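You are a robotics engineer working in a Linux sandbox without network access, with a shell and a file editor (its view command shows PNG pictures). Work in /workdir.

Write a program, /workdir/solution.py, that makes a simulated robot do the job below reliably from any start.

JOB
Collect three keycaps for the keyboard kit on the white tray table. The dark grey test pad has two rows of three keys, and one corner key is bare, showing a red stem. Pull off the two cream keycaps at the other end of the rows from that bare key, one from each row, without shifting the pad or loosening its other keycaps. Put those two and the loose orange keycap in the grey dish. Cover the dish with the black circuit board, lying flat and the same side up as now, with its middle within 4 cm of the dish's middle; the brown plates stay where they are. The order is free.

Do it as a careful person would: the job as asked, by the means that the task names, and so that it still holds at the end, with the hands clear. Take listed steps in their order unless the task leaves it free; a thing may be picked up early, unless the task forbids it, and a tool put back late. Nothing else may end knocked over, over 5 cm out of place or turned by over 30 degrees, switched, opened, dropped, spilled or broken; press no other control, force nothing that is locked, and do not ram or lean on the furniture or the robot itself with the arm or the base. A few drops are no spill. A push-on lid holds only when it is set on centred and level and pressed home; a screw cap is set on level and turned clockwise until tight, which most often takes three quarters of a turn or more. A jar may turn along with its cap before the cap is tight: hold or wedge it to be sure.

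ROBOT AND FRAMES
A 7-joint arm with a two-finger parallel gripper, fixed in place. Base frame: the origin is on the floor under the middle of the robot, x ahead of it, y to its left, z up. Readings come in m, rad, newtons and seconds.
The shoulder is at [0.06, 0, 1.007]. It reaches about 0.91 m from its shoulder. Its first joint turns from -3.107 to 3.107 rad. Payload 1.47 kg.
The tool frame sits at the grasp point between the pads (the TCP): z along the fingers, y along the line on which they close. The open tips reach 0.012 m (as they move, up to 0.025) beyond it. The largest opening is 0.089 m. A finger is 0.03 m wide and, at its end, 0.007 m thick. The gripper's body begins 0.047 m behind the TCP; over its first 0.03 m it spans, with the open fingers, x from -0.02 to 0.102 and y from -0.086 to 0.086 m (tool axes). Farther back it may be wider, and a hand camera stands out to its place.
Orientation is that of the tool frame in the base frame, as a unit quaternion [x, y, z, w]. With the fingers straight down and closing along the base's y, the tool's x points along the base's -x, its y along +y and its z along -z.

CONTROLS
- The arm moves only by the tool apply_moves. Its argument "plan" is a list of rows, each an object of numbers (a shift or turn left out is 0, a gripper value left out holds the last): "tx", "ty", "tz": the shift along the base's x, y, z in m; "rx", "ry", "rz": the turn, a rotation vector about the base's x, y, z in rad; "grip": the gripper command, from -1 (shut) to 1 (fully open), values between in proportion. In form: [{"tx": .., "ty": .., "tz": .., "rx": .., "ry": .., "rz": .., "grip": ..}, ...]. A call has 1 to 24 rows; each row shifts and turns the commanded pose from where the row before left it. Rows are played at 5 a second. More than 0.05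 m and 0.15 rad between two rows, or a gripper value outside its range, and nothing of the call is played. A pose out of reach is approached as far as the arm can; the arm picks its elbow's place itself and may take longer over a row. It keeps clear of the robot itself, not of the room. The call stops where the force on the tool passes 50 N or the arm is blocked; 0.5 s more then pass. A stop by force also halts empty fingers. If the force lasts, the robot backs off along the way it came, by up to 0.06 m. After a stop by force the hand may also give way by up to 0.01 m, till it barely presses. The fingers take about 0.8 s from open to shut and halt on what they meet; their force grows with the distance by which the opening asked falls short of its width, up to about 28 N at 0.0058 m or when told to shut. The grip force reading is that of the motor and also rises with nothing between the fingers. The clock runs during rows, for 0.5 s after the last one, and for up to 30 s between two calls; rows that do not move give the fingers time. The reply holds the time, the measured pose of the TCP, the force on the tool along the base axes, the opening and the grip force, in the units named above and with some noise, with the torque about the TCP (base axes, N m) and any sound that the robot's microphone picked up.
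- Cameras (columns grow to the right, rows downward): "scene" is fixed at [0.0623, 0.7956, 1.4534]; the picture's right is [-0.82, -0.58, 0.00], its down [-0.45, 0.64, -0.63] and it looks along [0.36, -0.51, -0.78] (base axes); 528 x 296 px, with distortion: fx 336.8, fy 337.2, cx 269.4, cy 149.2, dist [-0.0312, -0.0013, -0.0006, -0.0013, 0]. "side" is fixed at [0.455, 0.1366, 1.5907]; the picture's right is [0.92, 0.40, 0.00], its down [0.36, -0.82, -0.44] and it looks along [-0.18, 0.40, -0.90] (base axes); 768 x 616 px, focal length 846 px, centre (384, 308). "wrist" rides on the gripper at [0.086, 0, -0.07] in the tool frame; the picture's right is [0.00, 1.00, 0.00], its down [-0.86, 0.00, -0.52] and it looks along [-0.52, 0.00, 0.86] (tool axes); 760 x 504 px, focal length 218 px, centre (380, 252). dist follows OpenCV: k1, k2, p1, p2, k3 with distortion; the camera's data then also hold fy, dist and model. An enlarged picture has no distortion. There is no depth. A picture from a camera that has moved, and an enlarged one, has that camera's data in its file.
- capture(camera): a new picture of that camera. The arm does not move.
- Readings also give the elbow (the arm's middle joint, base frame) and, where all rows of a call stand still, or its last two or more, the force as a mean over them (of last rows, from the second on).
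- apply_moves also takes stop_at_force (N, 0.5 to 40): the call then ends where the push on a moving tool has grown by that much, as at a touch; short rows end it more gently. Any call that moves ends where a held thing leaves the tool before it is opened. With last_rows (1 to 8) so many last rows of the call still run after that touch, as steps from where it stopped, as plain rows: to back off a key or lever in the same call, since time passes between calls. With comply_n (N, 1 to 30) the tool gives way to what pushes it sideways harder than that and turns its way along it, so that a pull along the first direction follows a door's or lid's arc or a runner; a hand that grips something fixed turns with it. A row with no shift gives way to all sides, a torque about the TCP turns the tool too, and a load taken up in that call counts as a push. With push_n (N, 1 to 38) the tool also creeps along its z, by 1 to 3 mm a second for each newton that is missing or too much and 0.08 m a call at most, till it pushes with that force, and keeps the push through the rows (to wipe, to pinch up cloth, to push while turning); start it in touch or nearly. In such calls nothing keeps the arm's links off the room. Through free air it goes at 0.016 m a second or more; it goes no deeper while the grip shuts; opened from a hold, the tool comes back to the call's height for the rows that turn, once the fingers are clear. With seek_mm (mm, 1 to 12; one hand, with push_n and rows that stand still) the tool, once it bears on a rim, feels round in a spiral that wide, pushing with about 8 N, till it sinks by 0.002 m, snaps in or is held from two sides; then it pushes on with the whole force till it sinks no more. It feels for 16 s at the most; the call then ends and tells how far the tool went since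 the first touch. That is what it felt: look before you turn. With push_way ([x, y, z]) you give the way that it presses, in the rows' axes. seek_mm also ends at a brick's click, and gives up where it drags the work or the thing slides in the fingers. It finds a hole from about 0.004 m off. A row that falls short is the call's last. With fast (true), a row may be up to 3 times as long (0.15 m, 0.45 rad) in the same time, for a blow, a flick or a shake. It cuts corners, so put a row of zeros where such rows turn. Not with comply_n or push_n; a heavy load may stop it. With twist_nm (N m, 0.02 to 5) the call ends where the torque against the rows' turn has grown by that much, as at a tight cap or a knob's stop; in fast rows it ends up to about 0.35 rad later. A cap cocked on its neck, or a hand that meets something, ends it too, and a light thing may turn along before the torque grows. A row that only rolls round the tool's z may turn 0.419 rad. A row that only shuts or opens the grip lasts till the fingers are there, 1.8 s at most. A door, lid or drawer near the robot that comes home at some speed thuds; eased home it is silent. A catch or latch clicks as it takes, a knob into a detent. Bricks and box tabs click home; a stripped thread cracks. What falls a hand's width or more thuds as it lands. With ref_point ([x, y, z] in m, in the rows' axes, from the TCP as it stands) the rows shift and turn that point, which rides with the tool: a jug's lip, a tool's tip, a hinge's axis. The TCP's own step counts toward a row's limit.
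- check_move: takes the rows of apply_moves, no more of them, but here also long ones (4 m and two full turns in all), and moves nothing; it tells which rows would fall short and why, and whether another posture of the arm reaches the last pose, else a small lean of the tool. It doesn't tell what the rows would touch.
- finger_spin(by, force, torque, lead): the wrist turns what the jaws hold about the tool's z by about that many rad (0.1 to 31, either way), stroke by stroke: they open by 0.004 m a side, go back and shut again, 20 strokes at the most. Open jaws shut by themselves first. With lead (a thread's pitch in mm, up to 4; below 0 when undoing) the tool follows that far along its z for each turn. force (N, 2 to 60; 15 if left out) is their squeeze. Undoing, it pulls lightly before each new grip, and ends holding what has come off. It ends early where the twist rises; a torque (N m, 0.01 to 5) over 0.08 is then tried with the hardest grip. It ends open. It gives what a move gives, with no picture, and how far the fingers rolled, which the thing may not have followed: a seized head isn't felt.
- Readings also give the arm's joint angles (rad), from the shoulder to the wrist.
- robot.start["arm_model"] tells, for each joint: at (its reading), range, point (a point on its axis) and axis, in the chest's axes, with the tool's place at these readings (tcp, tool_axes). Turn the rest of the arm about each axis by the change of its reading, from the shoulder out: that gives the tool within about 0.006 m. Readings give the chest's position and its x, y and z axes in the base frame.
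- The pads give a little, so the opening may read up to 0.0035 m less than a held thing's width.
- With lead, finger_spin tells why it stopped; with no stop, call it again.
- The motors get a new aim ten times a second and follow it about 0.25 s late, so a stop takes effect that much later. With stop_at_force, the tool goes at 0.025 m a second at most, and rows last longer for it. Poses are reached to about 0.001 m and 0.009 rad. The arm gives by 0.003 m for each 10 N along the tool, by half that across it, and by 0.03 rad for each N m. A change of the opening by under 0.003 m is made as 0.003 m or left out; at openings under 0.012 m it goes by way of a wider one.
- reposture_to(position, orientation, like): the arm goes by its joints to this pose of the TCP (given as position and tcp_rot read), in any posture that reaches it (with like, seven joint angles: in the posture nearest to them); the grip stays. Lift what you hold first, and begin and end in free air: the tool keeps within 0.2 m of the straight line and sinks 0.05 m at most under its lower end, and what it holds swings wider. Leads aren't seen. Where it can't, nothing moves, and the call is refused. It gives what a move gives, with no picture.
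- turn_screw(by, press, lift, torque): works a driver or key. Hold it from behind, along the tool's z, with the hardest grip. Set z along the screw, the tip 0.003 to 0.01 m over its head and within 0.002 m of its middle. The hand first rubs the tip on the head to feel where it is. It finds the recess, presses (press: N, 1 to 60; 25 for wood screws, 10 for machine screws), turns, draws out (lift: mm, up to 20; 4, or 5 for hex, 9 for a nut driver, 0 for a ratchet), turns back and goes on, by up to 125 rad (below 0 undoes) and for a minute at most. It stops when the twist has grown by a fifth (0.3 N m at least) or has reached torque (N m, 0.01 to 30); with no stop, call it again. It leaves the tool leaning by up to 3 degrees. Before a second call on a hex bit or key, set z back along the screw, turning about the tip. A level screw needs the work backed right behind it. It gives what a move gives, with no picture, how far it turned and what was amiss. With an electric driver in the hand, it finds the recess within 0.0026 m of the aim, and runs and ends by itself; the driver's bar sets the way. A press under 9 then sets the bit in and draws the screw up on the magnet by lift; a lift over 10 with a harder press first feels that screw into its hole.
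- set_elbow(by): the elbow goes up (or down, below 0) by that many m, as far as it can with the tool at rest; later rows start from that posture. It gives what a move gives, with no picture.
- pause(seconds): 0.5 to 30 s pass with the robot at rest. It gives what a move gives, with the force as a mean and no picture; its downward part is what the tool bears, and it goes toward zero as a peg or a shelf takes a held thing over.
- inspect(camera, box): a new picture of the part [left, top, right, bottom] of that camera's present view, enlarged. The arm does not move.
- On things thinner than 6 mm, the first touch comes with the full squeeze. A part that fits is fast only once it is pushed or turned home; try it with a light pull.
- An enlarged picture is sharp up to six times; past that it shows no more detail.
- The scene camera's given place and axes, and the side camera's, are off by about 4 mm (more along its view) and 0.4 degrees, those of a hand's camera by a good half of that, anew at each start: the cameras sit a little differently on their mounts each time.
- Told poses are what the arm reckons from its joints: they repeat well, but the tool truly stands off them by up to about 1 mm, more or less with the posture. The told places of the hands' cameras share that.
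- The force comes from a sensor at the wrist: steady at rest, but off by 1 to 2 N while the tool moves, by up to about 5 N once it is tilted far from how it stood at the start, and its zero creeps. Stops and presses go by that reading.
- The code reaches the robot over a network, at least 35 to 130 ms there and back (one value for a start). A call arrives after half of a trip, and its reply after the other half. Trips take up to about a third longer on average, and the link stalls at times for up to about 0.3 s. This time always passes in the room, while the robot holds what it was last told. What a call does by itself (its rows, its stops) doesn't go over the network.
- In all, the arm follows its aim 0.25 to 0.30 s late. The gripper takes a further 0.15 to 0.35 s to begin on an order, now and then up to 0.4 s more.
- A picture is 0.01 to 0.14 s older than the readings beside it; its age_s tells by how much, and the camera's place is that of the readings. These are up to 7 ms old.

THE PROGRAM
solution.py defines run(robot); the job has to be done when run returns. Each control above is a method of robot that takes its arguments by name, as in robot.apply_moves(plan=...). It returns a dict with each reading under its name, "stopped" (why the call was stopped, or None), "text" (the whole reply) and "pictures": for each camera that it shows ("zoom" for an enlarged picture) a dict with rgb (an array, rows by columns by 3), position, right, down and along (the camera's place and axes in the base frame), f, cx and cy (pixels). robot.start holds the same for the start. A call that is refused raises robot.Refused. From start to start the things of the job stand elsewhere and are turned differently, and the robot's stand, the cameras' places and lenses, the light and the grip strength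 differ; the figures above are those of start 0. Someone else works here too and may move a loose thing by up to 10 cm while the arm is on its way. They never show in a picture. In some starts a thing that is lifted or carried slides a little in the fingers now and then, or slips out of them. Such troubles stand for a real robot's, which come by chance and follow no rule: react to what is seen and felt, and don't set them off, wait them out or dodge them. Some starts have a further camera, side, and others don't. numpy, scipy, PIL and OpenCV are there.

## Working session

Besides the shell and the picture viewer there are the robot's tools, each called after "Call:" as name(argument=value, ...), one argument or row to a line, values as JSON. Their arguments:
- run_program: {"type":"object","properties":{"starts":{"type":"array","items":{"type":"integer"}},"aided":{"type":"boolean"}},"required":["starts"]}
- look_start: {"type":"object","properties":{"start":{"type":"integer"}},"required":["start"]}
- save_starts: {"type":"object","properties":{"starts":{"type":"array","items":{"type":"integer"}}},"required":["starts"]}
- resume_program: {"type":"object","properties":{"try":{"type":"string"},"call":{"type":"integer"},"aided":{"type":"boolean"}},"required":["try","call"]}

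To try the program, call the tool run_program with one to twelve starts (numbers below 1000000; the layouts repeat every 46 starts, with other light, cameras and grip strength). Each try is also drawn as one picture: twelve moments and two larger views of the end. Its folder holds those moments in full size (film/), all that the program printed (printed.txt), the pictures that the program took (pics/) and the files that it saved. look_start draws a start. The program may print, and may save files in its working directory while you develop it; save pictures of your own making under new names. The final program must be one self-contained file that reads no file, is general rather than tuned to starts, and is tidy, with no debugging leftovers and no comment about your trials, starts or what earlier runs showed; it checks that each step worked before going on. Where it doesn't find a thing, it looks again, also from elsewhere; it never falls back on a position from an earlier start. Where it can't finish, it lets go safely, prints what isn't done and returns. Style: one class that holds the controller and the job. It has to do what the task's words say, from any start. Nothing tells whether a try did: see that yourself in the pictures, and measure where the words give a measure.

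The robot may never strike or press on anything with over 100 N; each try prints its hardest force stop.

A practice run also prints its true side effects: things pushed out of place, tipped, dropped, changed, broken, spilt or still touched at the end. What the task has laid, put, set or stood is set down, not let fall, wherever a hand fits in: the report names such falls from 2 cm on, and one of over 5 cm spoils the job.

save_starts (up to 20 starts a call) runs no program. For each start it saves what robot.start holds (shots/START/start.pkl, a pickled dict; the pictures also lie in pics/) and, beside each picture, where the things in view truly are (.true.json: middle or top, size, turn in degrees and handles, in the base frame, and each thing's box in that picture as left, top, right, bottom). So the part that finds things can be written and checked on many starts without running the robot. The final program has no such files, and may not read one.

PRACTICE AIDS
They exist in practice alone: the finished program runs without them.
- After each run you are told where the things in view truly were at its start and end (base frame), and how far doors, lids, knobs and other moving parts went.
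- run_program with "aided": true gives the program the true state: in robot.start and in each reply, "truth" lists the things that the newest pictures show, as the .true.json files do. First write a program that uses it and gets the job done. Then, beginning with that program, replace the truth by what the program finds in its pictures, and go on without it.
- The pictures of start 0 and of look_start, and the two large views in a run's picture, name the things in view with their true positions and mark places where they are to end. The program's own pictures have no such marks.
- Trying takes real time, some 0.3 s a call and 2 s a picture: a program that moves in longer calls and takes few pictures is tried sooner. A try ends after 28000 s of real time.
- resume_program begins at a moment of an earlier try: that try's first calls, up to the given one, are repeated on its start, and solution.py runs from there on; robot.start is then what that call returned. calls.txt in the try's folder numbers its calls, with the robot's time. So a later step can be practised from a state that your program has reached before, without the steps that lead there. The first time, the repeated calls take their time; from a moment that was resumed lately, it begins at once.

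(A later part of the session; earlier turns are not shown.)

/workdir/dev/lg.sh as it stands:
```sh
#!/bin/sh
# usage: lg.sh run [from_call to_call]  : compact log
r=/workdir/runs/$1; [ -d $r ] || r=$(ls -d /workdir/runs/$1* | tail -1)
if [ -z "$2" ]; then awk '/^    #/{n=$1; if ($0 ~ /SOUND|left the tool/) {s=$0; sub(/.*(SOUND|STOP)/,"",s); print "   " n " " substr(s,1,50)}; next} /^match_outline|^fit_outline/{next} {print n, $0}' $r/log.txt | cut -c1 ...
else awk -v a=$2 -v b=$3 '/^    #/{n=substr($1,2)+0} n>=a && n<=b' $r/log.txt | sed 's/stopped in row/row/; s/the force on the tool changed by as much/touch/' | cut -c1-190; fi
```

Call:
run_program(
  starts=[0,7,8,10,14,26,28,34,35,41,45,24],
  aided=true,
)

```text
start 0: the program ran to its end; ended at 331 s after 220 calls; force stops 0; side effects: none; picture: runs/062_start0/film.png
truly, at the start (base frame, m): keycap four middle [0.466, 0.493, 0.767], turned -78.0 degrees; test dish top [0.397, 0.504, 0.744], turned -93.0 degrees; keycap one middle [0.484, 0.497, 0.769], turned -78.0 degrees; orange keycap middle [0.349, 0.373, 0.744], turned 158.0 degrees; black circuit board middle [0.286, 0.518, 0.747], turned -90.0 degrees; grey test dish middle [0.397, 0.504, 0.749], turned -93.0 degrees; six-key test pad middle [0.505, 0.482, 0.757], turned -78.0 degrees; test key six middle [0.474, 0.456, 0.763], slid to -0.0 (shut 0.0, open 0.004); keycap three middle [0.492, 0.46, 0.769], turned -78.0 degrees; keycap five middle [0.47, 0.474, 0.767], turned -78.0 degrees; keycap two middle [0.488, 0.478, 0.769], turned -78.0 degrees; striped scarf middle [0.706, 0.171, 0.776]; brown stepped plate middle [0.286, 0.516, 0.744], turned -90.0 degrees
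truly, at the end (base frame, m): keycap four middle [0.394, 0.473, 0.748], turned -94.0 degrees; test dish top [0.389, 0.505, 0.744], turned -94.0 degrees; keycap one middle [0.398, 0.504, 0.748], turned -93.0 degrees; orange keycap middle [0.378, 0.522, 0.748], turned 175.0 degrees; black circuit board middle [0.393, 0.51, 0.759], turned -98.0 degrees; grey test dish middle [0.389, 0.505, 0.749], turned -94.0 degrees; six-key test pad middle [0.507, 0.482, 0.757], turned -78.0 degrees; keycap five middle [0.471, 0.475, 0.767], turned -78.0 degrees; keycap two middle [0.49, 0.479, 0.769], turned -78.0 degrees; test key four middle [0.468, 0.494, 0.763], slid to -0.0 (shut 0.0, open 0.004); keycap three middle [0.494, 0.46, 0.769], turned -78.0 degrees; test key one middle [0.486, 0.497, 0.765], slid to -0.0 (shut 0.0, open 0.004); test key six middle [0.475, 0.456, 0.763], slid to -0.0 (shut 0.0, open 0.004); six-key test pad cord middle [0.548, 0.537, 0.752]; brown stepped plate middle [0.29, 0.518, 0.744], turned -90.0 degrees; brown stepped plate middle [0.29, 0.518, 0.741], turned -90.0 degrees
truly, parts that move: test key six slides from 0 (shut) to 4 (open) mm: -0 at the start, -0 to -0 on the way, -0 at the end; test key four slides from 0 (shut) to 4 (open) mm: -0 at the start, -0 to 0.2 on the way, -0 at the end; test key one slides from 0 (shut) to 4 (open) mm: -0 at the start, -0 to -0 on the way, -0 at the end
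Done.
pad+ nudge+ loosen loosen loosen pull+ put+ loosen pull+ put+ pick+ put+ lift+ lay
t=331 calls=220 level=0.7400

start 7: the program ran to its end; ended at 494 s after 243 calls; force stops 0; side effects: none; picture: runs/062_start7/film.png
truly, at the start (base frame, m): keycap four middle [0.544, 0.439, 0.766], turned -90.0 degrees; test dish top [0.455, 0.5, 0.744], turned -90.0 degrees; keycap one middle [0.563, 0.439, 0.766], turned -90.0 degrees; orange keycap middle [0.48, 0.393, 0.744], turned -30.0 degrees; black circuit board middle [0.337, 0.518, 0.747], turned -90.0 degrees; grey test dish middle [0.455, 0.5, 0.749], turned -90.0 degrees; six-key test pad middle [0.58, 0.421, 0.752], turned -90.0 degrees; kitchen scale middle [0.07, 0.38, 0.749], turned -90.0 degrees; black probe middle [0.057, 0.576, 0.745], turned 0.0 degrees; red probe middle [0.057, 0.621, 0.745], turned -1.0 degrees; kitchen scale tare button middle [-0.016, 0.325, 0.759], slid to -0.0 (shut 0.0, open 0.002); brown stepped plate middle [0.336, 0.516, 0.744], turned -90.0 degrees; brown stepped plate middle [0.336, 0.516, 0.741], turned -90.0 degrees; meter dial middle [0.068, 0.72, 0.777], turned to 0.0 degrees (shut 0.0, open 100.0); green multimeter middle [0.08, 0.72, 0.755], turned -90.0 degrees; audio jack middle [0.293, 0.657, 0.743], turned -97.0 degrees
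truly, at the end (base frame, m): keycap four middle [0.464, 0.469, 0.748], turned -90.0 degrees; test dish top [0.455, 0.5, 0.744], turned -90.0 degrees; keycap one middle [0.517, 0.561, 0.744], turned -111.0 degrees; orange keycap middle [0.464, 0.506, 0.748], turned 0.0 degrees; black circuit board middle [0.337, 0.518, 0.747], turned -90.0 degrees; grey test dish middle [0.455, 0.5, 0.749], turned -90.0 degrees; six-key test pad middle [0.581, 0.421, 0.753], turned -90.0 degrees; brown stepped plate middle [0.336, 0.516, 0.744], turned -90.0 degrees; test key four middle [0.546, 0.44, 0.762], slid to -0.0 (shut 0.0, open 0.004); brown stepped plate middle [0.336, 0.516, 0.741], turned -90.0 degrees; keycap five middle [0.546, 0.421, 0.766], turned -90.0 degrees; test key one middle [0.565, 0.44, 0.763], slid to -0.0 (shut 0.0, open 0.004); keycap two middle [0.565, 0.421, 0.766], turned -90.0 degrees; wide pink and cream diode strip middle [0.469, 0.699, 0.742], turned -124.0 degrees; marked grey pouch middle [0.445, 0.706, 0.745], turned -103.0 degrees; labelled clear parts bag middle [0.462, 0.705, 0.743]
truly, parts that move: kitchen scale tare button slides from 0 (shut) to 2 (open) mm: -0 at the start, -0 to -0 on the way, -0 at the end; meter dial turns from 0 (shut) to 100 (open) degrees: 0 at the start, 0 to 0 on the way, 0 at the end; test key six slides from 0 (shut) to 4 (open) mm: -0 at the start, -0 to -0 on the way, -0 at the end; test key four slides from 0 (shut) to 4 (open) mm: -0 at the start, -0 to 1 on the way, -0 at the end; test key one slides from 0 (shut) to 4 (open) mm: -0 at the start, -0 to -0 on the way, -0 at the end
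Not done: the dish does not hold all three keycaps.
pad+ loosen pull+ put+ pull+ put- pick+ put+ pick- pick- pick- pick- pick- pick- pick- pick- pick-
t=494 calls=243 level=0.7401

start 8: the program ran to its end; ended at 361 s after 224 calls; force stops 0; side effects: none; picture: runs/062_start8/film.png
truly, at the start (base frame, m): keycap four middle [0.507, 0.411, 0.765], turned 85.0 degrees; test dish top [0.355, 0.5, 0.744], turned -90.0 degrees; keycap one middle [0.488, 0.413, 0.765], turned 85.0 degrees; orange keycap middle [0.324, 0.374, 0.744], turned 30.0 degrees; black circuit board middle [0.237, 0.518, 0.747], turned -90.0 degrees; grey test dish middle [0.355, 0.5, 0.749], turned -90.0 degrees; six-key test pad middle [0.474, 0.433, 0.751], turned 85.0 degrees; black probe middle [-0.043, 0.576, 0.745], turned 0.0 degrees; kitchen scale middle [-0.03, 0.38, 0.749], turned -90.0 degrees; red probe middle [-0.043, 0.621, 0.745], turned -1.0 degrees; kitchen scale tare button middle [-0.116, 0.325, 0.759], slid to -0.0 (shut 0.0, open 0.002); meter dial middle [-0.032, 0.72, 0.777], turned to 0.0 degrees (shut 0.0, open 100.0); green multimeter middle [-0.02, 0.72, 0.755], turned -90.0 degrees; red test lead middle [-0.172, 0.664, 0.743]; black test lead middle [-0.209, 0.657, 0.742]; sponge middle [-0.25, 0.325, 0.756]
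truly, at the end (base frame, m): keycap four middle [0.365, 0.524, 0.748], turned 95.0 degrees; test dish top [0.355, 0.498, 0.744], turned -90.0 degrees; keycap one middle [0.362, 0.48, 0.748], turned 91.0 degrees; orange keycap middle [0.339, 0.509, 0.748], turned 90.0 degrees; black circuit board middle [0.366, 0.508, 0.759], turned -90.0 degrees; grey test dish middle [0.355, 0.498, 0.749], turned -90.0 degrees; six-key test pad middle [0.475, 0.432, 0.751], turned 85.0 degrees; brown stepped plate middle [0.242, 0.518, 0.744], turned -90.0 degrees; brown stepped plate middle [0.242, 0.518, 0.741], turned -90.0 degrees; six-key test pad cord middle [0.435, 0.502, 0.757]; six-key test pad plug middle [0.47, 0.599, 0.761], turned -3.0 degrees; keycap three middle [0.493, 0.45, 0.765], turned 85.0 degrees; narrow red and cream diode strip middle [0.234, 0.655, 0.742], turned -177.0 degrees; keycap two middle [0.491, 0.431, 0.765], turned 85.0 degrees; marked grey pouch middle [0.345, 0.706, 0.745], turned -103.0 degrees; curved light strip middle [0.281, 0.7, 0.741], turned -99.0 degrees
truly, parts that move: kitchen scale tare button slides from 0 (shut) to 2 (open) mm: -0 at the start, -0 to -0 on the way, -0 at the end; meter dial turns from 0 (shut) to 100 (open) degrees: 0 at the start, 0 to 0 on the way, 0 at the end; test key six slides from 0 (shut) to 4 (open) mm: -0 at the start, -0 to -0 on the way, -0 at the end; test key one slides from 0 (shut) to 4 (open) mm: -0 at the start, -0 to 0.4 on the way, -0 at the end; test key four slides from 0 (shut) to 4 (open) mm: -0 at the start, -0 to -0 on the way, -0 at the end
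Done.
pad+ loosen pull+ put+ pull- pick- pick- pull+ put+ pick+ put+ lift+ lay lift+ lay
t=361 calls=224 level=0.7406

start 10: the program ran to its end; ended at 273 s after 174 calls; force stops 0; side effects: none; picture: runs/062_start10/film.png
truly, at the start (base frame, m): keycap four middle [0.514, 0.432, 0.765], turned 100.0 degrees; test dish top [0.355, 0.5, 0.744], turned -90.0 degrees; keycap one middle [0.495, 0.429, 0.765], turned 100.0 degrees; orange keycap middle [0.368, 0.415, 0.744], turned 83.0 degrees; black circuit board middle [0.237, 0.518, 0.747], turned -90.0 degrees; grey test dish middle [0.355, 0.5, 0.749], turned -90.0 degrees; six-key test pad middle [0.476, 0.445, 0.751], turned 100.0 degrees; brown stepped plate middle [0.236, 0.516, 0.744], turned -90.0 degrees; brown stepped plate middle [0.236, 0.516, 0.741], turned -90.0 degrees; six-key test pad cord middle [0.437, 0.499, 0.762]; keycap two middle [0.492, 0.448, 0.765], turned 100.0 degrees; keycap three middle [0.489, 0.466, 0.765], turned 100.0 degrees; kitchen scale middle [-0.03, 0.38, 0.749], turned -90.0 degrees; keycap five middle [0.511, 0.451, 0.765], turned 100.0 degrees; narrow red and cream diode strip middle [0.234, 0.655, 0.742], turned -177.0 degrees; audio jack middle [0.193, 0.657, 0.743], turned -97.0 degrees
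truly, at the end (base frame, m): keycap four middle [0.363, 0.533, 0.748], turned 90.0 degrees; test dish top [0.355, 0.5, 0.744], turned -90.0 degrees; keycap one middle [0.362, 0.486, 0.748], turned 90.0 degrees; orange keycap middle [0.336, 0.527, 0.748], turned 90.0 degrees; black circuit board middle [0.362, 0.506, 0.759], turned -93.0 degrees; grey test dish middle [0.355, 0.5, 0.749], turned -90.0 degrees; six-key test pad middle [0.478, 0.445, 0.751], turned 98.0 degrees; six-key test pad cord middle [0.438, 0.502, 0.763]; keycap three middle [0.491, 0.466, 0.765], turned 98.0 degrees; keycap two middle [0.494, 0.447, 0.765], turned 98.0 degrees; keycap five middle [0.512, 0.45, 0.765], turned 98.0 degrees; test key one middle [0.496, 0.429, 0.762], slid to -0.0 (shut 0.0, open 0.004); test key six middle [0.51, 0.469, 0.762], slid to -0.0 (shut 0.0, open 0.004); test key four middle [0.515, 0.431, 0.762], slid to -0.0 (shut 0.0, open 0.004); six-key test pad plug middle [0.471, 0.601, 0.761], turned -4.0 degrees; brown stepped plate middle [0.24, 0.518, 0.744], turned -90.0 degrees
truly, parts that move: test key six slides from 0 (shut) to 4 (open) mm: -0 at the start, -0 to -0 on the way, -0 at the end; test key one slides from 0 (shut) to 4 (open) mm: -0 at the start, -0 to 0.5 on the way, -0 at the end; test key four slides from 0 (shut) to 4 (open) mm: -0 at the start, -0 to -0 on the way, -0 at the end
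Done.
pad+ loosen pull+ put+ pull+ put+ pick+ put+ lift+ lay
t=273 calls=174 level=0.7401

start 14: the program ran to its end; ended at 319 s after 210 calls; force stops 0; side effects: none; picture: runs/062_start14/film.png
truly, at the start (base frame, m): keycap four middle [0.451, 0.415, 0.765], turned 0.0 degrees; test dish top [0.372, 0.582, 0.744], turned -88.0 degrees; keycap one middle [0.451, 0.434, 0.765], turned 0.0 degrees; orange keycap middle [0.37, 0.375, 0.744], turned -143.0 degrees; black circuit board middle [0.236, 0.518, 0.747], turned -90.0 degrees; grey test dish middle [0.372, 0.582, 0.749], turned -88.0 degrees; six-key test pad middle [0.47, 0.45, 0.751], turned 0.0 degrees; brown stepped plate middle [0.236, 0.516, 0.744], turned -90.0 degrees; brown stepped plate middle [0.236, 0.516, 0.741], turned -90.0 degrees; keycap two middle [0.47, 0.434, 0.765], turned 0.0 degrees; narrow red and cream diode strip middle [0.234, 0.655, 0.742], turned -177.0 degrees; keycap five middle [0.47, 0.415, 0.765], turned 0.0 degrees; audio jack middle [0.193, 0.657, 0.743], turned -97.0 degrees; six-key test pad cord middle [0.48, 0.535, 0.766]; keycap three middle [0.489, 0.434, 0.765], turned 0.0 degrees; reset switch middle [0.185, 0.665, 0.743], turned -114.0 degrees
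truly, at the end (base frame, m): keycap four middle [0.376, 0.604, 0.748], turned 1.0 degrees; test dish top [0.372, 0.582, 0.744], turned -88.0 degrees; keycap one middle [0.393, 0.567, 0.748], turned 1.0 degrees; orange keycap middle [0.368, 0.562, 0.748], turned -89.0 degrees; black circuit board middle [0.374, 0.59, 0.759], turned -89.0 degrees; grey test dish middle [0.372, 0.582, 0.749], turned -88.0 degrees; six-key test pad middle [0.469, 0.449, 0.751], turned 0.0 degrees; six-key test pad plug middle [0.47, 0.6, 0.761], turned -1.0 degrees; six-key test pad cord middle [0.479, 0.535, 0.766]; wide pink and cream diode strip middle [0.369, 0.698, 0.742], turned -124.0 degrees; labelled clear parts bag middle [0.362, 0.705, 0.743]; marked grey pouch middle [0.345, 0.706, 0.745], turned -103.0 degrees; test key one middle [0.45, 0.433, 0.762], slid to -0.0 (shut 0.0, open 0.004); keycap two middle [0.469, 0.433, 0.765], turned 0.0 degrees; rubber feet strip middle [0.321, 0.714, 0.741], turned -99.0 degrees; rubber feet strip middle [0.425, 0.737, 0.741], turned -86.0 degrees
truly, parts that move: test key six slides from 0 (shut) to 4 (open) mm: -0 at the start, -0 to -0 on the way, -0 at the end; test key one slides from 0 (shut) to 4 (open) mm: -0 at the start, -0 to 0.1 on the way, -0 at the end; test key four slides from 0 (shut) to 4 (open) mm: -0 at the start, -0 to -0 on the way, -0 at the end
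Done.
pad+ loosen pull+ put+ pull+ put+ pick+ put+ lift- lift+ lay lift+ lay
t=319 calls=210 level=0.7401

start 26: the program ran to its end; ended at 448 s after 288 calls; force stops 0; side effects: none; picture: runs/062_start26/film.png
truly, at the start (base frame, m): keycap four middle [0.551, 0.465, 0.765], turned 0.0 degrees; test dish top [0.444, 0.601, 0.744], turned -90.0 degrees; keycap one middle [0.551, 0.484, 0.765], turned 0.0 degrees; orange keycap middle [0.465, 0.46, 0.744], turned -130.0 degrees; black circuit board middle [0.337, 0.568, 0.747], turned -90.0 degrees; grey test dish middle [0.444, 0.601, 0.749], turned -90.0 degrees; six-key test pad middle [0.57, 0.5, 0.751], turned 0.0 degrees; kitchen scale middle [0.07, 0.43, 0.749], turned -90.0 degrees; kitchen scale tare button middle [-0.016, 0.375, 0.759], slid to -0.0 (shut 0.0, open 0.002); brown stepped plate middle [0.336, 0.566, 0.744], turned -90.0 degrees; brown stepped plate middle [0.336, 0.566, 0.741], turned -90.0 degrees
truly, at the end (base frame, m): keycap four middle [0.402, 0.584, 0.748], turned -1.0 degrees; test dish top [0.437, 0.603, 0.744], turned -91.0 degrees; keycap one middle [0.418, 0.574, 0.748], turned 172.0 degrees; orange keycap middle [0.404, 0.619, 0.748], turned 179.0 degrees; black circuit board middle [0.45, 0.607, 0.759], turned -93.0 degrees; grey test dish middle [0.437, 0.603, 0.749], turned -91.0 degrees; six-key test pad middle [0.569, 0.499, 0.751], turned 0.0 degrees; brown stepped plate middle [0.341, 0.568, 0.744], turned -93.0 degrees; brown stepped plate middle [0.341, 0.568, 0.741], turned -93.0 degrees; narrow red and cream diode strip middle [0.334, 0.705, 0.742], turned -177.0 degrees; audio jack middle [0.293, 0.707, 0.743], turned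 -97.0 degrees; wide clear parts bag middle [0.336, 0.733, 0.743]; curved light strip middle [0.381, 0.75, 0.741], turned -99.0 degrees; square grey pouch middle [0.34, 0.748, 0.746], turned -84.0 degrees; six-key test pad plug middle [0.57, 0.649, 0.761], turned 0.0 degrees; reset switch middle [0.285, 0.715, 0.743], turned -114.0 degrees
truly, parts that move: kitchen scale tare button slides from 0 (shut) to 2 (open) mm: -0 at the start, -0 to -0 on the way, -0 at the end; test key six slides from 0 (shut) to 4 (open) mm: -0 at the start, -0 to -0 on the way, -0 at the end; test key four slides from 0 (shut) to 4 (open) mm: -0 at the start, -0 to 1.3 on the way, -0 at the end; test key one slides from 0 (shut) to 4 (open) mm: -0 at the start, -0 to -0 on the way, -0 at the end
Done.
pad+ loosen pull+ put+ pull+ put- pick+ put+ nudge+ pick- pick+ put+ lift- lift- lift- lift- lift+ lay
t=448 calls=288 level=0.7403

start 28: the program ran to its end; ended at 291 s after 186 calls; force stops 0; side effects: none; picture: runs/062_start28/film.png
truly, at the start (base frame, m): keycap four middle [0.568, 0.459, 0.765], turned 89.0 degrees; test dish top [0.404, 0.5, 0.744], turned -90.0 degrees; keycap one middle [0.549, 0.459, 0.765], turned 89.0 degrees; orange keycap middle [0.457, 0.396, 0.744], turned 102.0 degrees; black circuit board middle [0.286, 0.518, 0.747], turned -90.0 degrees; grey test dish middle [0.404, 0.5, 0.749], turned -90.0 degrees; six-key test pad middle [0.533, 0.478, 0.751], turned 89.0 degrees; kitchen scale middle [0.02, 0.38, 0.749], turned -90.0 degrees; brown stepped plate middle [0.286, 0.516, 0.744], turned -90.0 degrees; brown stepped plate middle [0.286, 0.516, 0.741], turned -90.0 degrees; kitchen scale tare button middle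 [-0.066, 0.325, 0.759], slid to -0.0 (shut 0.0, open 0.002); six-key test pad cord middle [0.483, 0.518, 0.764]; keycap two middle [0.549, 0.478, 0.765], turned 89.0 degrees; keycap three middle [0.549, 0.497, 0.765], turned 89.0 degrees; audio jack middle [0.243, 0.657, 0.743], turned -97.0 degrees; narrow red and cream diode strip middle [0.284, 0.655, 0.742], turned -177.0 degrees
truly, at the end (base frame, m): keycap four middle [0.411, 0.532, 0.748], turned 90.0 degrees; test dish top [0.401, 0.5, 0.744], turned -90.0 degrees; keycap one middle [0.409, 0.485, 0.748], turned 88.0 degrees; orange keycap middle [0.382, 0.474, 0.748], turned 90.0 degrees; black circuit board middle [0.405, 0.502, 0.759], turned -92.0 degrees; grey test dish middle [0.401, 0.5, 0.749], turned -90.0 degrees; six-key test pad middle [0.534, 0.478, 0.751], turned 90.0 degrees; brown stepped plate middle [0.289, 0.518, 0.744], turned -90.0 degrees; brown stepped plate middle [0.289, 0.518, 0.741], turned -90.0 degrees; six-key test pad cord middle [0.483, 0.517, 0.764]; keycap two middle [0.55, 0.478, 0.765], turned 90.0 degrees; keycap three middle [0.55, 0.497, 0.765], turned 90.0 degrees; test key one middle [0.55, 0.458, 0.762], slid to -0.0 (shut 0.0, open 0.004); six-key test pad plug middle [0.52, 0.599, 0.761], turned 0.0 degrees; keycap five middle [0.569, 0.478, 0.765], turned 90.0 degrees; test key six middle [0.569, 0.497, 0.762], slid to -0.0 (shut 0.0, open 0.004)
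truly, parts that move: kitchen scale tare button slides from 0 (shut) to 2 (open) mm: -0 at the start, -0 to -0 on the way, -0 at the end; test key six slides from 0 (shut) to 4 (open) mm: -0 at the start, -0 to -0 on the way, -0 at the end; test key one slides from 0 (shut) to 4 (open) mm: -0 at the start, -0 to -0 on the way, -0 at the end; test key four slides from 0 (shut) to 4 (open) mm: -0 at the start, -0 to -0 on the way, -0 at the end
Done.
pad- pad+ loosen pull+ put+ pull+ put+ pick+ put+ lift+ lay
t=291 calls=186 level=0.7410

start 34: the program ran to its end; ended at 261 s after 173 calls; force stops 0; side effects: none; picture: runs/062_start34/film.png
truly, at the start (base frame, m): keycap four middle [0.5, 0.392, 0.765], turned -10.0 degrees; test dish top [0.428, 0.564, 0.744], turned -90.0 degrees; keycap one middle [0.504, 0.411, 0.765], turned -10.0 degrees; orange keycap middle [0.352, 0.397, 0.744], turned -89.0 degrees; black circuit board middle [0.286, 0.518, 0.747], turned -90.0 degrees; grey test dish middle [0.428, 0.564, 0.749], turned -90.0 degrees; six-key test pad middle [0.525, 0.423, 0.751], turned -10.0 degrees; brown stepped plate middle [0.286, 0.516, 0.744], turned -90.0 degrees; brown stepped plate middle [0.286, 0.516, 0.741], turned -90.0 degrees; kitchen scale middle [0.02, 0.38, 0.749], turned -90.0 degrees; keycap five middle [0.519, 0.388, 0.765], turned -10.0 degrees; keycap two middle [0.522, 0.407, 0.765], turned -10.0 degrees; test key six middle [0.538, 0.385, 0.762], slid to -0.0 (shut 0.0, open 0.004); keycap three middle [0.541, 0.404, 0.765], turned -10.0 degrees; kitchen scale tare button middle [-0.066, 0.325, 0.759], slid to -0.0 (shut 0.0, open 0.002); six-key test pad cord middle [0.517, 0.513, 0.759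]
truly, at the end (base frame, m): keycap four middle [0.451, 0.582, 0.748], turned 0.0 degrees; test dish top [0.427, 0.565, 0.744], turned -89.0 degrees; keycap one middle [0.432, 0.544, 0.748], turned 0.0 degrees; orange keycap middle [0.411, 0.585, 0.748], turned -90.0 degrees; black circuit board middle [0.431, 0.567, 0.759], turned -90.0 degrees; grey test dish middle [0.427, 0.565, 0.749], turned -89.0 degrees; six-key test pad middle [0.525, 0.423, 0.751], turned -11.0 degrees; six-key test pad plug middle [0.52, 0.6, 0.761], turned 0.0 degrees; six-key test pad cord middle [0.517, 0.513, 0.759]; test key one middle [0.503, 0.411, 0.762], slid to -0.0 (shut 0.0, open 0.004); keycap two middle [0.522, 0.407, 0.765], turned -11.0 degrees; wide pink and cream diode strip middle [0.419, 0.699, 0.742], turned -124.0 degrees; keycap three middle [0.541, 0.404, 0.765], turned -11.0 degrees; labelled clear parts bag middle [0.412, 0.705, 0.743]; keycap five middle [0.518, 0.389, 0.765], turned -11.0 degrees; marked grey pouch middle [0.395, 0.706, 0.745], turned -103.0 degrees
truly, parts that move: test key six slides from 0 (shut) to 4 (open) mm: -0 at the start, -0 to -0 on the way, -0 at the end; kitchen scale tare button slides from 0 (shut) to 2 (open) mm: -0 at the start, -0 to -0 on the way, -0 at the end; test key four slides from 0 (shut) to 4 (open) mm: -0 at the start, -0 to 0.4 on the way, -0 at the end; test key one slides from 0 (shut) to 4 (open) mm: -0 at the start, -0 to -0 on the way, -0 at the end
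Done.
pad+ loosen pull+ put+ pull+ put+ pick+ put+ lift+ lay
t=261 calls=173 level=0.7399

start 35: the program ran to its end; ended at 273 s after 171 calls; force stops 0; side effects: none; picture: runs/062_start35/film.png
truly, at the start (base frame, m): keycap four middle [0.501, 0.415, 0.765], turned 0.0 degrees; test dish top [0.42, 0.581, 0.744], turned -89.0 degrees; keycap one middle [0.501, 0.434, 0.765], turned 0.0 degrees; orange keycap middle [0.436, 0.387, 0.744], turned -93.0 degrees; black circuit board middle [0.287, 0.518, 0.747], turned -90.0 degrees; grey test dish middle [0.42, 0.581, 0.749], turned -89.0 degrees; six-key test pad middle [0.52, 0.45, 0.751], turned 0.0 degrees; striped scarf middle [0.706, 0.171, 0.776]; keycap five middle [0.52, 0.415, 0.765], turned 0.0 degrees; keycap two middle [0.52, 0.434, 0.765], turned 0.0 degrees; keycap three middle [0.539, 0.434, 0.765], turned 0.0 degrees
truly, at the end (base frame, m): keycap four middle [0.443, 0.598, 0.748], turned 0.0 degrees; test dish top [0.42, 0.581, 0.744], turned -89.0 degrees; keycap one middle [0.426, 0.56, 0.748], turned 1.0 degrees; orange keycap middle [0.407, 0.603, 0.748], turned 0.0 degrees; black circuit board middle [0.427, 0.583, 0.759], turned -93.0 degrees; grey test dish middle [0.42, 0.581, 0.749], turned -89.0 degrees; six-key test pad middle [0.52, 0.453, 0.751], turned -1.0 degrees; six-key test pad plug middle [0.52, 0.6, 0.761], turned 0.0 degrees; marked grey pouch middle [0.395, 0.706, 0.745], turned -103.0 degrees; wide pink and cream diode strip middle [0.419, 0.698, 0.742], turned -124.0 degrees; labelled clear parts bag middle [0.412, 0.705, 0.743]; curved light strip middle [0.331, 0.7, 0.741], turned -99.0 degrees; brown stepped plate middle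 [0.291, 0.518, 0.744], turned -90.0 degrees; narrow red and cream diode strip middle [0.284, 0.655, 0.742], turned -177.0 degrees; rubber feet strip middle [0.371, 0.714, 0.741], turned -99.0 degrees; brown stepped plate middle [0.291, 0.518, 0.741], turned -90.0 degrees
truly, parts that move: test key six slides from 0 (shut) to 4 (open) mm: -0 at the start, -0 to -0 on the way, -0 at the end; test key four slides from 0 (shut) to 4 (open) mm: -0 at the start, -0 to 1.6 on the way, -0 at the end; test key one slides from 0 (shut) to 4 (open) mm: -0 at the start, -0 to -0 on the way, -0 at the end
Done.
pad+ loosen pull+ put+ pull+ put+ pick+ put+ lift+ lay
t=273 calls=171 level=0.7401

start 41: the program ran to its end; ended at 519 s after 338 calls; force stops 0; side effects: none; picture: runs/062_start41/film.png
truly, at the start (base frame, m): keycap four middle [0.513, 0.47, 0.765], turned 101.0 degrees; test dish top [0.353, 0.5, 0.744], turned -90.0 degrees; keycap one middle [0.495, 0.466, 0.765], turned 101.0 degrees; orange keycap middle [0.304, 0.372, 0.744], turned 21.0 degrees; black circuit board middle [0.236, 0.518, 0.747], turned -90.0 degrees; grey test dish middle [0.353, 0.5, 0.749], turned -90.0 degrees; six-key test pad middle [0.475, 0.482, 0.751], turned 101.0 degrees; black probe middle [-0.043, 0.576, 0.745], turned 0.0 degrees; kitchen scale middle [-0.03, 0.38, 0.749], turned -90.0 degrees; red probe middle [-0.043, 0.621, 0.745], turned -1.0 degrees; meter dial middle [-0.032, 0.72, 0.777], turned to 0.0 degrees (shut 0.0, open 100.0); brown stepped plate middle [0.236, 0.516, 0.744], turned -90.0 degrees; brown stepped plate middle [0.236, 0.516, 0.741], turned -90.0 degrees; green multimeter middle [-0.02, 0.72, 0.755], turned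 -90.0 degrees; audio jack middle [0.193, 0.657, 0.743], turned -97.0 degrees; reset switch middle [0.185, 0.665, 0.743], turned -114.0 degrees
truly, at the end (base frame, m): keycap four middle [0.361, 0.534, 0.748], turned 90.0 degrees; test dish top [0.353, 0.501, 0.744], turned -90.0 degrees; keycap one middle [0.36, 0.486, 0.748], turned 90.0 degrees; orange keycap middle [0.342, 0.515, 0.748], turned 89.0 degrees; black circuit board middle [0.362, 0.51, 0.759], turned -92.0 degrees; grey test dish middle [0.353, 0.501, 0.749], turned -90.0 degrees; six-key test pad middle [0.478, 0.48, 0.751], turned 97.0 degrees; six-key test pad cord middle [0.434, 0.524, 0.759]; keycap three middle [0.491, 0.501, 0.765], turned 97.0 degrees; keycap two middle [0.494, 0.482, 0.765], turned 97.0 degrees; test key one middle [0.496, 0.463, 0.762], slid to -0.0 (shut 0.0, open 0.004); keycap five middle [0.513, 0.484, 0.765], turned 97.0 degrees; test key six middle [0.51, 0.503, 0.762], slid to -0.0 (shut 0.0, open 0.004); test key four middle [0.515, 0.465, 0.762], slid to -0.0 (shut 0.0, open 0.004); six-key test pad plug middle [0.47, 0.601, 0.761], turned 3.0 degrees; brown stepped plate middle [0.239, 0.518, 0.744], turned -91.0 degrees
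truly, parts that move: meter dial turns from 0 (shut) to 100 (open) degrees: 0 at the start, 0 to 0 on the way, 0 at the end; test key six slides from 0 (shut) to 4 (open) mm: -0 at the start, -0 to -0 on the way, -0 at the end; test key one slides from 0 (shut) to 4 (open) mm: -0 at the start, -0 to 0.1 on the way, -0 at the end; test key four slides from 0 (shut) to 4 (open) mm: -0 at the start, -0 to -0 on the way, -0 at the end
Done.
pad+ loosen pull- loosen pad+ loosen loosen pull+ put+ pick- loosen loosen pick- loosen pull+ put+ pick+ put+ lift+ lay
t=519 calls=338 level=0.7399

start 45: the program ran to its end; ended at 287 s after 192 calls; force stops 0; side effects: none; picture: runs/062_start45/film.png
truly, at the start (base frame, m): keycap four middle [0.562, 0.391, 0.765], turned 1.0 degrees; test dish top [0.455, 0.5, 0.744], turned -90.0 degrees; keycap one middle [0.561, 0.41, 0.765], turned 1.0 degrees; orange keycap middle [0.48, 0.367, 0.744], turned -89.0 degrees; black circuit board middle [0.337, 0.518, 0.747], turned -90.0 degrees; grey test dish middle [0.455, 0.5, 0.749], turned -90.0 degrees; six-key test pad middle [0.58, 0.427, 0.751], turned 1.0 degrees; brown stepped plate middle [0.336, 0.516, 0.744], turned -90.0 degrees; brown stepped plate middle [0.336, 0.516, 0.741], turned -90.0 degrees; keycap five middle [0.581, 0.392, 0.765], turned 1.0 degrees; keycap two middle [0.58, 0.411, 0.765], turned 1.0 degrees; test key six middle [0.6, 0.392, 0.762], slid to -0.0 (shut 0.0, open 0.004); keycap three middle [0.599, 0.411, 0.765], turned 1.0 degrees; kitchen scale middle [0.07, 0.38, 0.749], turned -90.0 degrees; six-key test pad cord middle [0.562, 0.516, 0.758]; narrow red and cream diode strip middle [0.334, 0.655, 0.742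], turned -177.0 degrees
truly, at the end (base frame, m): keycap four middle [0.478, 0.516, 0.748], turned 0.0 degrees; test dish top [0.455, 0.5, 0.744], turned -90.0 degrees; keycap one middle [0.454, 0.479, 0.748], turned 0.0 degrees; orange keycap middle [0.452, 0.521, 0.748], turned 0.0 degrees; black circuit board middle [0.459, 0.509, 0.759], turned -94.0 degrees; grey test dish middle [0.455, 0.5, 0.749], turned -90.0 degrees; six-key test pad middle [0.579, 0.427, 0.751], turned 1.0 degrees; brown stepped plate middle [0.339, 0.517, 0.744], turned -90.0 degrees; brown stepped plate middle [0.339, 0.517, 0.741], turned -90.0 degrees; six-key test pad cord middle [0.561, 0.517, 0.758]; six-key test pad plug middle [0.57, 0.6, 0.761], turned 0.0 degrees; narrow red and cream diode strip middle [0.334, 0.655, 0.742], turned -177.0 degrees; test key one middle [0.56, 0.411, 0.762], slid to -0.0 (shut 0.0, open 0.004); curved light strip middle [0.381, 0.7, 0.741], turned -99.0 degrees; wide clear parts bag middle [0.336, 0.683, 0.743]; marked grey pouch middle [0.445, 0.706, 0.745], turned -103.0 degrees
truly, parts that move: test key six slides from 0 (shut) to 4 (open) mm: -0 at the start, -0 to -0 on the way, -0 at the end; test key four slides from 0 (shut) to 4 (open) mm: -0 at the start, -0 to 2.1 on the way, -0 at the end; test key one slides from 0 (shut) to 4 (open) mm: -0 at the start, -0 to -0 on the way, -0 at the end
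Done.
pad+ loosen pull+ put+ pull+ put+ pick+ put+ lift+ lay lift+ lay
t=287 calls=192 level=0.7403

start 24: the program ran to its end; ended at 258 s after 172 calls; force stops 0; side effects: none; picture: runs/062_start24/film.png
truly, at the start (base frame, m): keycap four middle [0.551, 0.415, 0.765], turned 0.0 degrees; test dish top [0.447, 0.527, 0.744], turned 88.0 degrees; keycap one middle [0.551, 0.434, 0.765], turned 0.0 degrees; orange keycap middle [0.46, 0.4, 0.744], turned 143.0 degrees; black circuit board middle [0.337, 0.518, 0.747], turned -90.0 degrees; grey test dish middle [0.447, 0.527, 0.749], turned 88.0 degrees; six-key test pad middle [0.57, 0.45, 0.751], turned 0.0 degrees; striped scarf middle [0.756, 0.171, 0.776]
truly, at the end (base frame, m): keycap four middle [0.469, 0.544, 0.748], turned -3.0 degrees; test dish top [0.446, 0.527, 0.744], turned 89.0 degrees; keycap one middle [0.45, 0.507, 0.748], turned -2.0 degrees; orange keycap middle [0.432, 0.549, 0.748], turned 177.0 degrees; black circuit board middle [0.449, 0.53, 0.759], turned -92.0 degrees; grey test dish middle [0.446, 0.527, 0.749], turned 89.0 degrees; six-key test pad middle [0.57, 0.45, 0.751], turned 0.0 degrees; six-key test pad cord middle [0.58, 0.536, 0.766]; six-key test pad plug middle [0.57, 0.6, 0.761], turned -1.0 degrees; test key one middle [0.55, 0.434, 0.762], slid to -0.0 (shut 0.0, open 0.004); keycap two middle [0.57, 0.434, 0.765], turned 0.0 degrees; test key four middle [0.55, 0.415, 0.762], slid to -0.0 (shut 0.0, open 0.004); keycap three middle [0.589, 0.434, 0.765], turned 0.0 degrees; keycap five middle [0.569, 0.415, 0.765], turned 0.0 degrees; test key six middle [0.588, 0.415, 0.762], slid to -0.0 (shut 0.0, open 0.004); brown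 stepped plate middle [0.338, 0.517, 0.744], turned -90.0 degrees
truly, parts that move: test key six slides from 0 (shut) to 4 (open) mm: -0 at the start, -0 to -0 on the way, -0 at the end; test key four slides from 0 (shut) to 4 (open) mm: -0 at the start, -0 to 0.5 on the way, -0 at the end; test key one slides from 0 (shut) to 4 (open) mm: -0 at the start, -0 to -0 on the way, -0 at the end
Done.
pad+ loosen pull+ put+ pull+ put+ pick+ put+ lift+ lay
t=258 calls=172 level=0.7400
```

```bash
cd /workdir; sh dev/lg.sh 062_start7 | awk 'NR>28' | grep -v "touch_down" | head -130
```

```text
   #54  pop, pop
#55       TRUTH keycap four ([0.545, 0.439, 0.766], -90.0, 3)
#56       TRUTH keycap four ([0.545, 0.441, 0.767], -90.0, 4)
#56       TRUTH keycap one ([0.564, 0.441, 0.767], -88.0, 3)
#56       TRUTH six-key test pad ([0.58, 0.421, 0.754], -90.0, 3)
#56       TRUTH keycap five ([0.545, 0.422, 0.768], -90.0, 3)
#56       TRUTH keycap two ([0.564, 0.422, 0.768], -90.0, 3)
#57       TRUTH keycap four ([0.545, 0.44, 0.767], -89.0, 1)
#57       TRUTH keycap one ([0.564, 0.44, 0.767], -90.0, 1)
#57       TRUTH six-key test pad ([0.58, 0.421, 0.752], -90.0, 1)
#57       TRUTH keycap two ([0.564, 0.421, 0.766], -90.0, 1)
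#57       TRUTH keycap five ([0.545, 0.421, 0.766], -90.0, 1)
#59 loosen_caps -> None
#63 track_pad -> True
#63 red_area -> 0.0000
#63 red_area -> 0.0000
#63 capped_ends -> ([-0.019, -0.0095],[-0.019, 0.0095])
#63 choose_key -> [-0.019, -0.0095]
#66 track_pad -> True
#69 lower_to_keys -> [0.5468, 0.4488, 0.7652]
#73       TRUTH keycap one ([0.565, 0.441, 0.766], -91.0, 3)
#73 pinch_cap -> True
#74       TRUTH keycap four ([0.547, 0.44, 0.771], -89.0, 2)
#74       TRUTH keycap one ([0.565, 0.44, 0.767], -90.0, 1)
#76       TRUTH keycap four ([0.547, 0.44, 0.773], -89.0, 2)
#77 draw_cap_off -> True
#78       TRUTH keycap four ([0.547, 0.452, 0.785], -89.0, 2)
#79       TRUTH keycap four ([0.548, 0.452, 0.786], -89.0, 28)
#79 pull_cap -> True
#79 plan_release -> ([0.4653, 0.4777, 0.7581],A(90.0,tilt 0.0))
#80       TRUTH keycap four ([0.467, 0.469, 0.785], -90.0, 27)
#80 carry -> True
#81 track_dish -> 0.0030
#82       TRUTH keycap four ([0.467, 0.469, 0.755], -90.0, 27)
#83       TRUTH keycap four ([0.467, 0.469, 0.752], -90.0, 27)
#84       TRUTH keycap four ([0.464, 0.469, 0.748], -90.0, 0)
#85 put_in_dish -> True
#89 track_dish -> 0.0021
#89 spot_caps -> ((0.9225,[0.4638, 0.4687, 0.7486],A(0.0,tilt 180.0)))
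#89 find_dish -> True
#91 track_pad -> True
#91 red_area -> 50e-6
#91 red_area -> 0.0000
#91 capped_ends -> ([-0.019, 0.0095])
#91 choose_key -> [-0.019, 0.0095]
#94 track_pad -> True
#96 lower_to_keys -> [0.5652, 0.4487, 0.7655]
#98 pinch_cap -> True
#99       TRUTH keycap one ([0.565, 0.44, 0.77], -88.0, 2)
#101       TRUTH keycap one ([0.565, 0.44, 0.773], -88.0, 2)
#102 draw_cap_off -> True
#103       TRUTH keycap one ([0.565, 0.452, 0.784], -88.0, 2)
#104 pull_cap -> True
#104 plan_release -> ([0.4638, 0.5062, 0.7581],A(90.0,tilt 0.0))
   #105  stopped in row 5: the held thing left the tool; t
#105       TRUTH keycap one ([0.517, 0.561, 0.744], -111.0, 0)
#105 carry -> False
#105 put_in_dish -> False
#109 track_dish -> 0.0015
#109 spot_caps -> ((0.8677,[0.4638, 0.4702, 0.7486],A(85.0,tilt 180.0)))
#109 find_dish -> True
#111 track_pad -> True
#111 red_area -> 52e-6
#111 red_area -> 51e-6
#111 capped_ends -> ()
#113 spot_orange -> [0.4831, 0.3988, 0.7461]
#116 measure_cap -> ([0.4826, 0.3933, 0.7446],A(60.0,tilt 180.0))
#116 plan_grasp -> ([0.4826, 0.3933, 0.7446],A(-120.0,tilt 0.0),0.0260)
#120 measure_cap -> ([0.4821, 0.3963, 0.7475],A(-24.0,tilt 150.0))
#127       TRUTH orange keycap ([0.48, 0.393, 0.786], -30.0, 0)
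#127 pick_cap -> True
#127 plan_release -> ([0.4638, 0.5077, 0.7581],A(-90.0,tilt 0.0))
#128       TRUTH orange keycap ([0.464, 0.506, 0.785], -1.0, 0)
#128 carry -> True
#129 track_dish -> 0.0039
#130       TRUTH orange keycap ([0.464, 0.506, 0.755], 0.0, 0)
#131       TRUTH orange keycap ([0.464, 0.506, 0.749], 0.0, 0)
#133 put_in_dish -> True
#137 track_dish -> 0.0039
#137 spot_caps -> ((0.9367,[0.4638, 0.5092, 0.7486],A(0.0,tilt 180.0)),(0.8786,[0.4653, 0.4717, 0.7525],A(4.7,tilt 150.0)))
#137 find_dish -> True
#139 spot_orange -> [0.4643, 0.508, 0.7461]
#141 spot_caps -> ((0.6820,[0.5161, 0.5578, 0.7446],A(60.0,tilt 180.0)))
#144 measure_cap -> None
#144 pick_cap -> False
#147 track_dish -> 0.0021
#147 spot_caps -> ((0.9576,[0.4623, 0.4702, 0.7486],A(0.0,tilt 180.0)),(0.9222,[0.4623, 0.5062, 0.7486],A(0.0,tilt 180.0)))
#147 find_dish -> True
#149 spot_orange -> [0.4624, 0.5075, 0.7461]
#151 spot_caps -> ((0.6926,[0.5162, 0.5607, 0.7446],A(70.0,tilt 0.0)))
#154 measure_cap -> None
#154 pick_cap -> False
#157 track_dish -> 0.0000
#157 spot_caps -> ((0.9665,[0.4623, 0.4702, 0.7486],A(0.0,tilt 180.0)),(0.9071,[0.4608, 0.5047, 0.7486],A(0.0,tilt 180.0)))
#157 find_dish -> True
#159 spot_orange -> [0.4645, 0.5077, 0.7461]
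#161 spot_caps -> ((0.7472,[0.518, 0.561, 0.7446],A(65.0,tilt 0.0)))
#164 measure_cap -> None
#164 pick_cap -> False
#167 track_dish -> 0.0015
#167 spot_caps -> ((0.9338,[0.4623, 0.5062, 0.7486],A(0.0,tilt 180.0)),(0.9223,[0.4623, 0.4702, 0.7486],A(0.0,tilt 180.0)))
#167 find_dish -> True
#169 spot_orange -> [0.4626, 0.5077, 0.7461]
#171 spot_caps -> ((0.7472,[0.5171, 0.5611, 0.7446],A(70.0,tilt 0.0)))
#174 measure_cap -> None
#174 pick_cap -> False
#177 track_dish -> 0.0000
#177 spot_caps -> ((0.9357,[0.4623, 0.5062, 0.7486],A(85.0,tilt 180.0)),(0.9216,[0.4638, 0.4702, 0.7486],A(0.0,tilt 180.0)))
#177 find_dish -> True
#179 spot_orange -> [0.4643, 0.5079, 0.7461]
#181 spot_caps -> ((0.7608,[0.5166, 0.5609, 0.7446],A(70.0,tilt 0.0)))
#182 spot_caps -> ((0.7512,[0.5166, 0.5609, 0.7446],A(70.0,tilt 0.0)))
#183 spot_caps -> ((0.7581,[0.5156, 0.5611, 0.7446],A(70.0,tilt 0.0)))
#184 spot_caps -> ((0.7462,[0.5156, 0.5611, 0.7446],A(70.0,tilt 0.0)))
#186 spot_caps -> ((0.6586,[0.5445, 0.4069, 0.7652],A(0.0,tilt 180.0)))
#188 track_pad -> True
#190 measure_cap -> ([0.5445, 0.4059, 0.7655],A(0.0,tilt 180.0))
#190 plan_grasp -> ([0.5363, 0.4001, 0.7655],A(-145.0,tilt 0.0),0.0331)
#193 measure_cap -> None
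#193 pick_cap -> False
#196 track_dish -> 0.0021
#196 spot_caps -> ((0.8922,[0.4668, 0.5077, 0.7486],A(0.0,tilt 180.0)),(0.8612,[0.4653, 0.4702, 0.7486],A(0.0,tilt 0.0)))
#196 find_dish -> True
#198 spot_orange -> [0.465, 0.5096, 0.7461]
#200 spot_caps -> ()
#201 spot_caps -> ()
#203 spot_caps -> ((0.7100,[0.5181, 0.5609, 0.7446],A(70.0,tilt 0.0)))
#204 spot_caps -> ((0.7756,[0.5181, 0.5609, 0.7446],A(70.0,tilt 0.0)))
#206 spot_caps -> ((0.7688,[0.5489, 0.4055, 0.7655],A(0.0,tilt 180.0)))
#208 track_pad -> True
```

View /workdir/runs/062_start7/film.png

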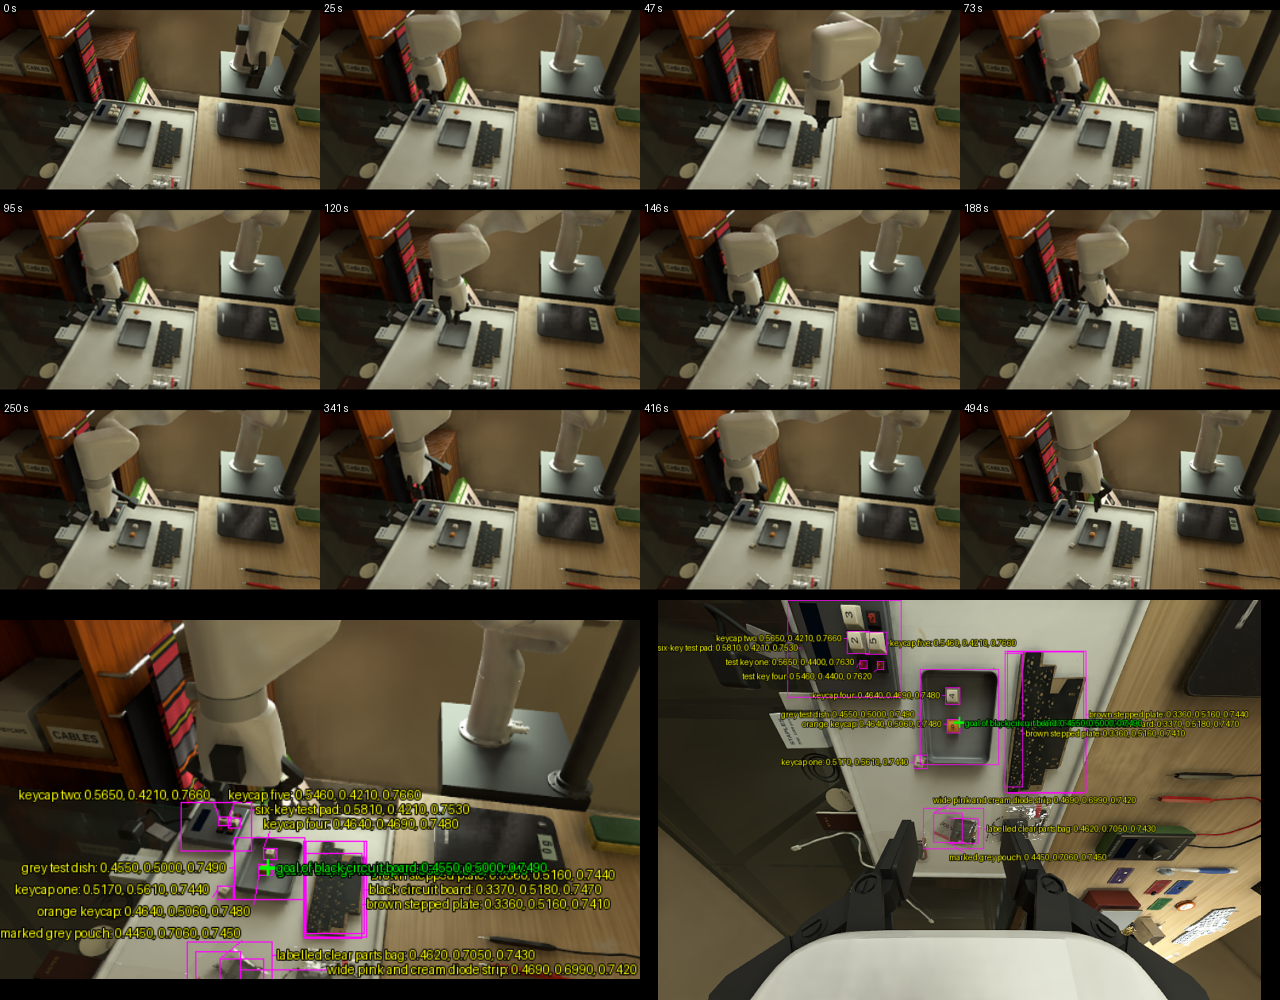

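```bash
cd /workdir; ls runs/062_start7/pics | sed -n 1,200p | tr '\n' ' '; sh dev/lg.sh 062_start7 140 146; cat dev/mont.py
```

```text
000_scene.json 000_scene.png 000_side.json 000_side.png 000_wrist.json 000_wrist.png 003_wrist.json 003_wrist.png 004_zoom.json 004_zoom.png 007_wrist.json 007_wrist.png 010_zoom.json 010_zoom.png 012_zoom.json 012_zoom.png 014_zoom.json 014_zoom.png 017_zoom.json 017_zoom.png 019_zoom.json 019_zoom.png 033_zoom.json 033_zoom.png 035_zoom.json 035_zoom.png 037_zoom.json 037_zoom.png 051_wrist.json 051_wrist.png 053_zoom.json 053_zoom.png 056_zoom.json 056_zoom.png 059_zoom.json 059_zoom.png 078_zoom.json 078_zoom.png 081_zoom.json 081_zoom.png 100_wrist.json 100_wrist.png 109_zoom.json 109_zoom.png 112_zoom.json 112_zoom.png 115_zoom.json 115_zoom.png 132_zoom.json 132_zoom.png 135_zoom.json 135_zoom.png 137_wrist.json 137_wrist.png 140_zoom.json 140_zoom.png 145_zoom.json 145_zoom.png 155_wrist.json 155_wrist.png 165_zoom.json 165_zoom.png 167_wrist.json 167_wrist.png 169_zoom.json 169_zoom.png 173_zoom.json 173_zoom.png 176_zoom.json 176_zoom.png 178_wrist.json 178_wrist.png 180_zoom.json 180_zoom.png 184_zoom.json 184_zoom.png 187_zoom.json 187_zoom.png 189_wrist.json 189_wrist.png 191_zoom.json 191_zoom.png 195_zoom.json 195_zoom.png 198_zoom.json 198_zoom.png 200_wrist.json 200_wrist.png 202_zoom.json 202_zoom.png 206_zoom.json 206_zoom.png 209_zoom.json 209_zoom.png 211_wrist.json 211_wrist.png 213_zoom.json 213_zoom.png 214_zoom.json 214_zoom.png 216_zoom.json 216_zoom.png 217_zoom.json 217_zoom.png 220_zoom.json 220_zoom.png 222_zoom.json 222_zoom.png 224_zoom.json 224_zoom.png 227_zoom.json 227_zoom.png 231_zoom.json 231_zoom.png 233_wrist.json 233_wrist.png 235_zoom.json 235_zoom.png 236_zoom.json 236_zoom.png 239_zoom.json 239_zoom.png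 240_zoom.json 240_zoom.png 242_zoom.json 242_zoom.png 245_zoom.json 245_zoom.png 247_zoom.json 247_zoom.png 249_zoom.json 249_zoom.png 251_wrist.json 251_wrist.png 253_zoom.json 253_zoom.png 256_zoom.json 256_zoom.png 258_zoom.json 258_zoom.png 260_zoom.json 260_zoom.png 262_wrist.json 262_wrist.png 264_zoom.json 264_zoom.png 267_zoom.json 267_zoom.png 269_zoom.json 269_zoom.png 271_zoom.json 271_zoom.png 273_wrist.json 273_wrist.png 275_zoom.json 275_zoom.png 277_zoom.json 277_zoom.png 279_zoom.json 279_zoom.png 282_zoom.json 282_zoom.png     #140 apply4 t218 p[0.515, 0.4998, 0.8902] F[0.2, -0.2, -0.3] M[0.02, 0.03, 0.0] w0.0601 g0 j7 -2.33
    #141 inspect {'camera': 'wrist', 'box': [256, 3, 502, 276]}
spot_caps -> ((0.6820,[0.5161, 0.5578, 0.7446],A(60.0,tilt 180.0)))
    #142 apply3 t228 p[0.5363, 0.514, 0.825] F[0.2, 0.0, -0.5] M[0.01, 0.02, 0.0] w0.0601 g0 j7 -2.34
    #143 apply2 t229 p[0.5372, 0.5158, 0.8143] F[0.1, 0.1, -0.3] M[0.0, 0.01, -0.01] w0.0601 g0 j7 -2.33
    #144 inspect {'camera': 'wrist', 'box': [368, 147, 512, 282]}
measure_cap -> None
pick_cap -> False
    #145 apply2 t230 p[0.5362, 0.5154, 0.8255] F[0.4, -0.2, -0.3] M[0.03, 0.07, -0.01] w0.0601 g0 j7 -2.33
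    #146 apply2 t231 p[0.51, 0.5009, 0.849] F[0.4, -0.4, -0.1] M[0.07, 0.06, 0.0] w0.0601 g0 j7 -2.32
import sys,cv2,numpy as np
out,cols,w=sys.argv[1],int(sys.argv[2]),int(sys.argv[3]); ims=[]
for f in sys.argv[4:]:
    im=cv2.imread(f); s=w/im.shape[1]; im=cv2.resize(im,None,fx=s,fy=s,interpolation=cv2.INTER_AREA if s<1 else cv2.INTER_CUBIC); cv2.putText(im,'/'.join(f.split('/')[-3:]).replace('pics/','')[:-4],(3,14),0,.5,(0,255,255),1); ims.append(im)
H=max(i.shape[0] for i in ims); ims=[np.pad(i,((0,H-i.shape[0]),(0,w-i.shape[1]),(0,0))) for i in ims]
while len(ims)%cols: ims.append(np.zeros_like(ims[0]))
cv2.imwrite(out,np.vstack([np.hstack(ims[j:j+cols]) for j in range(0,len(ims),cols)]))
```

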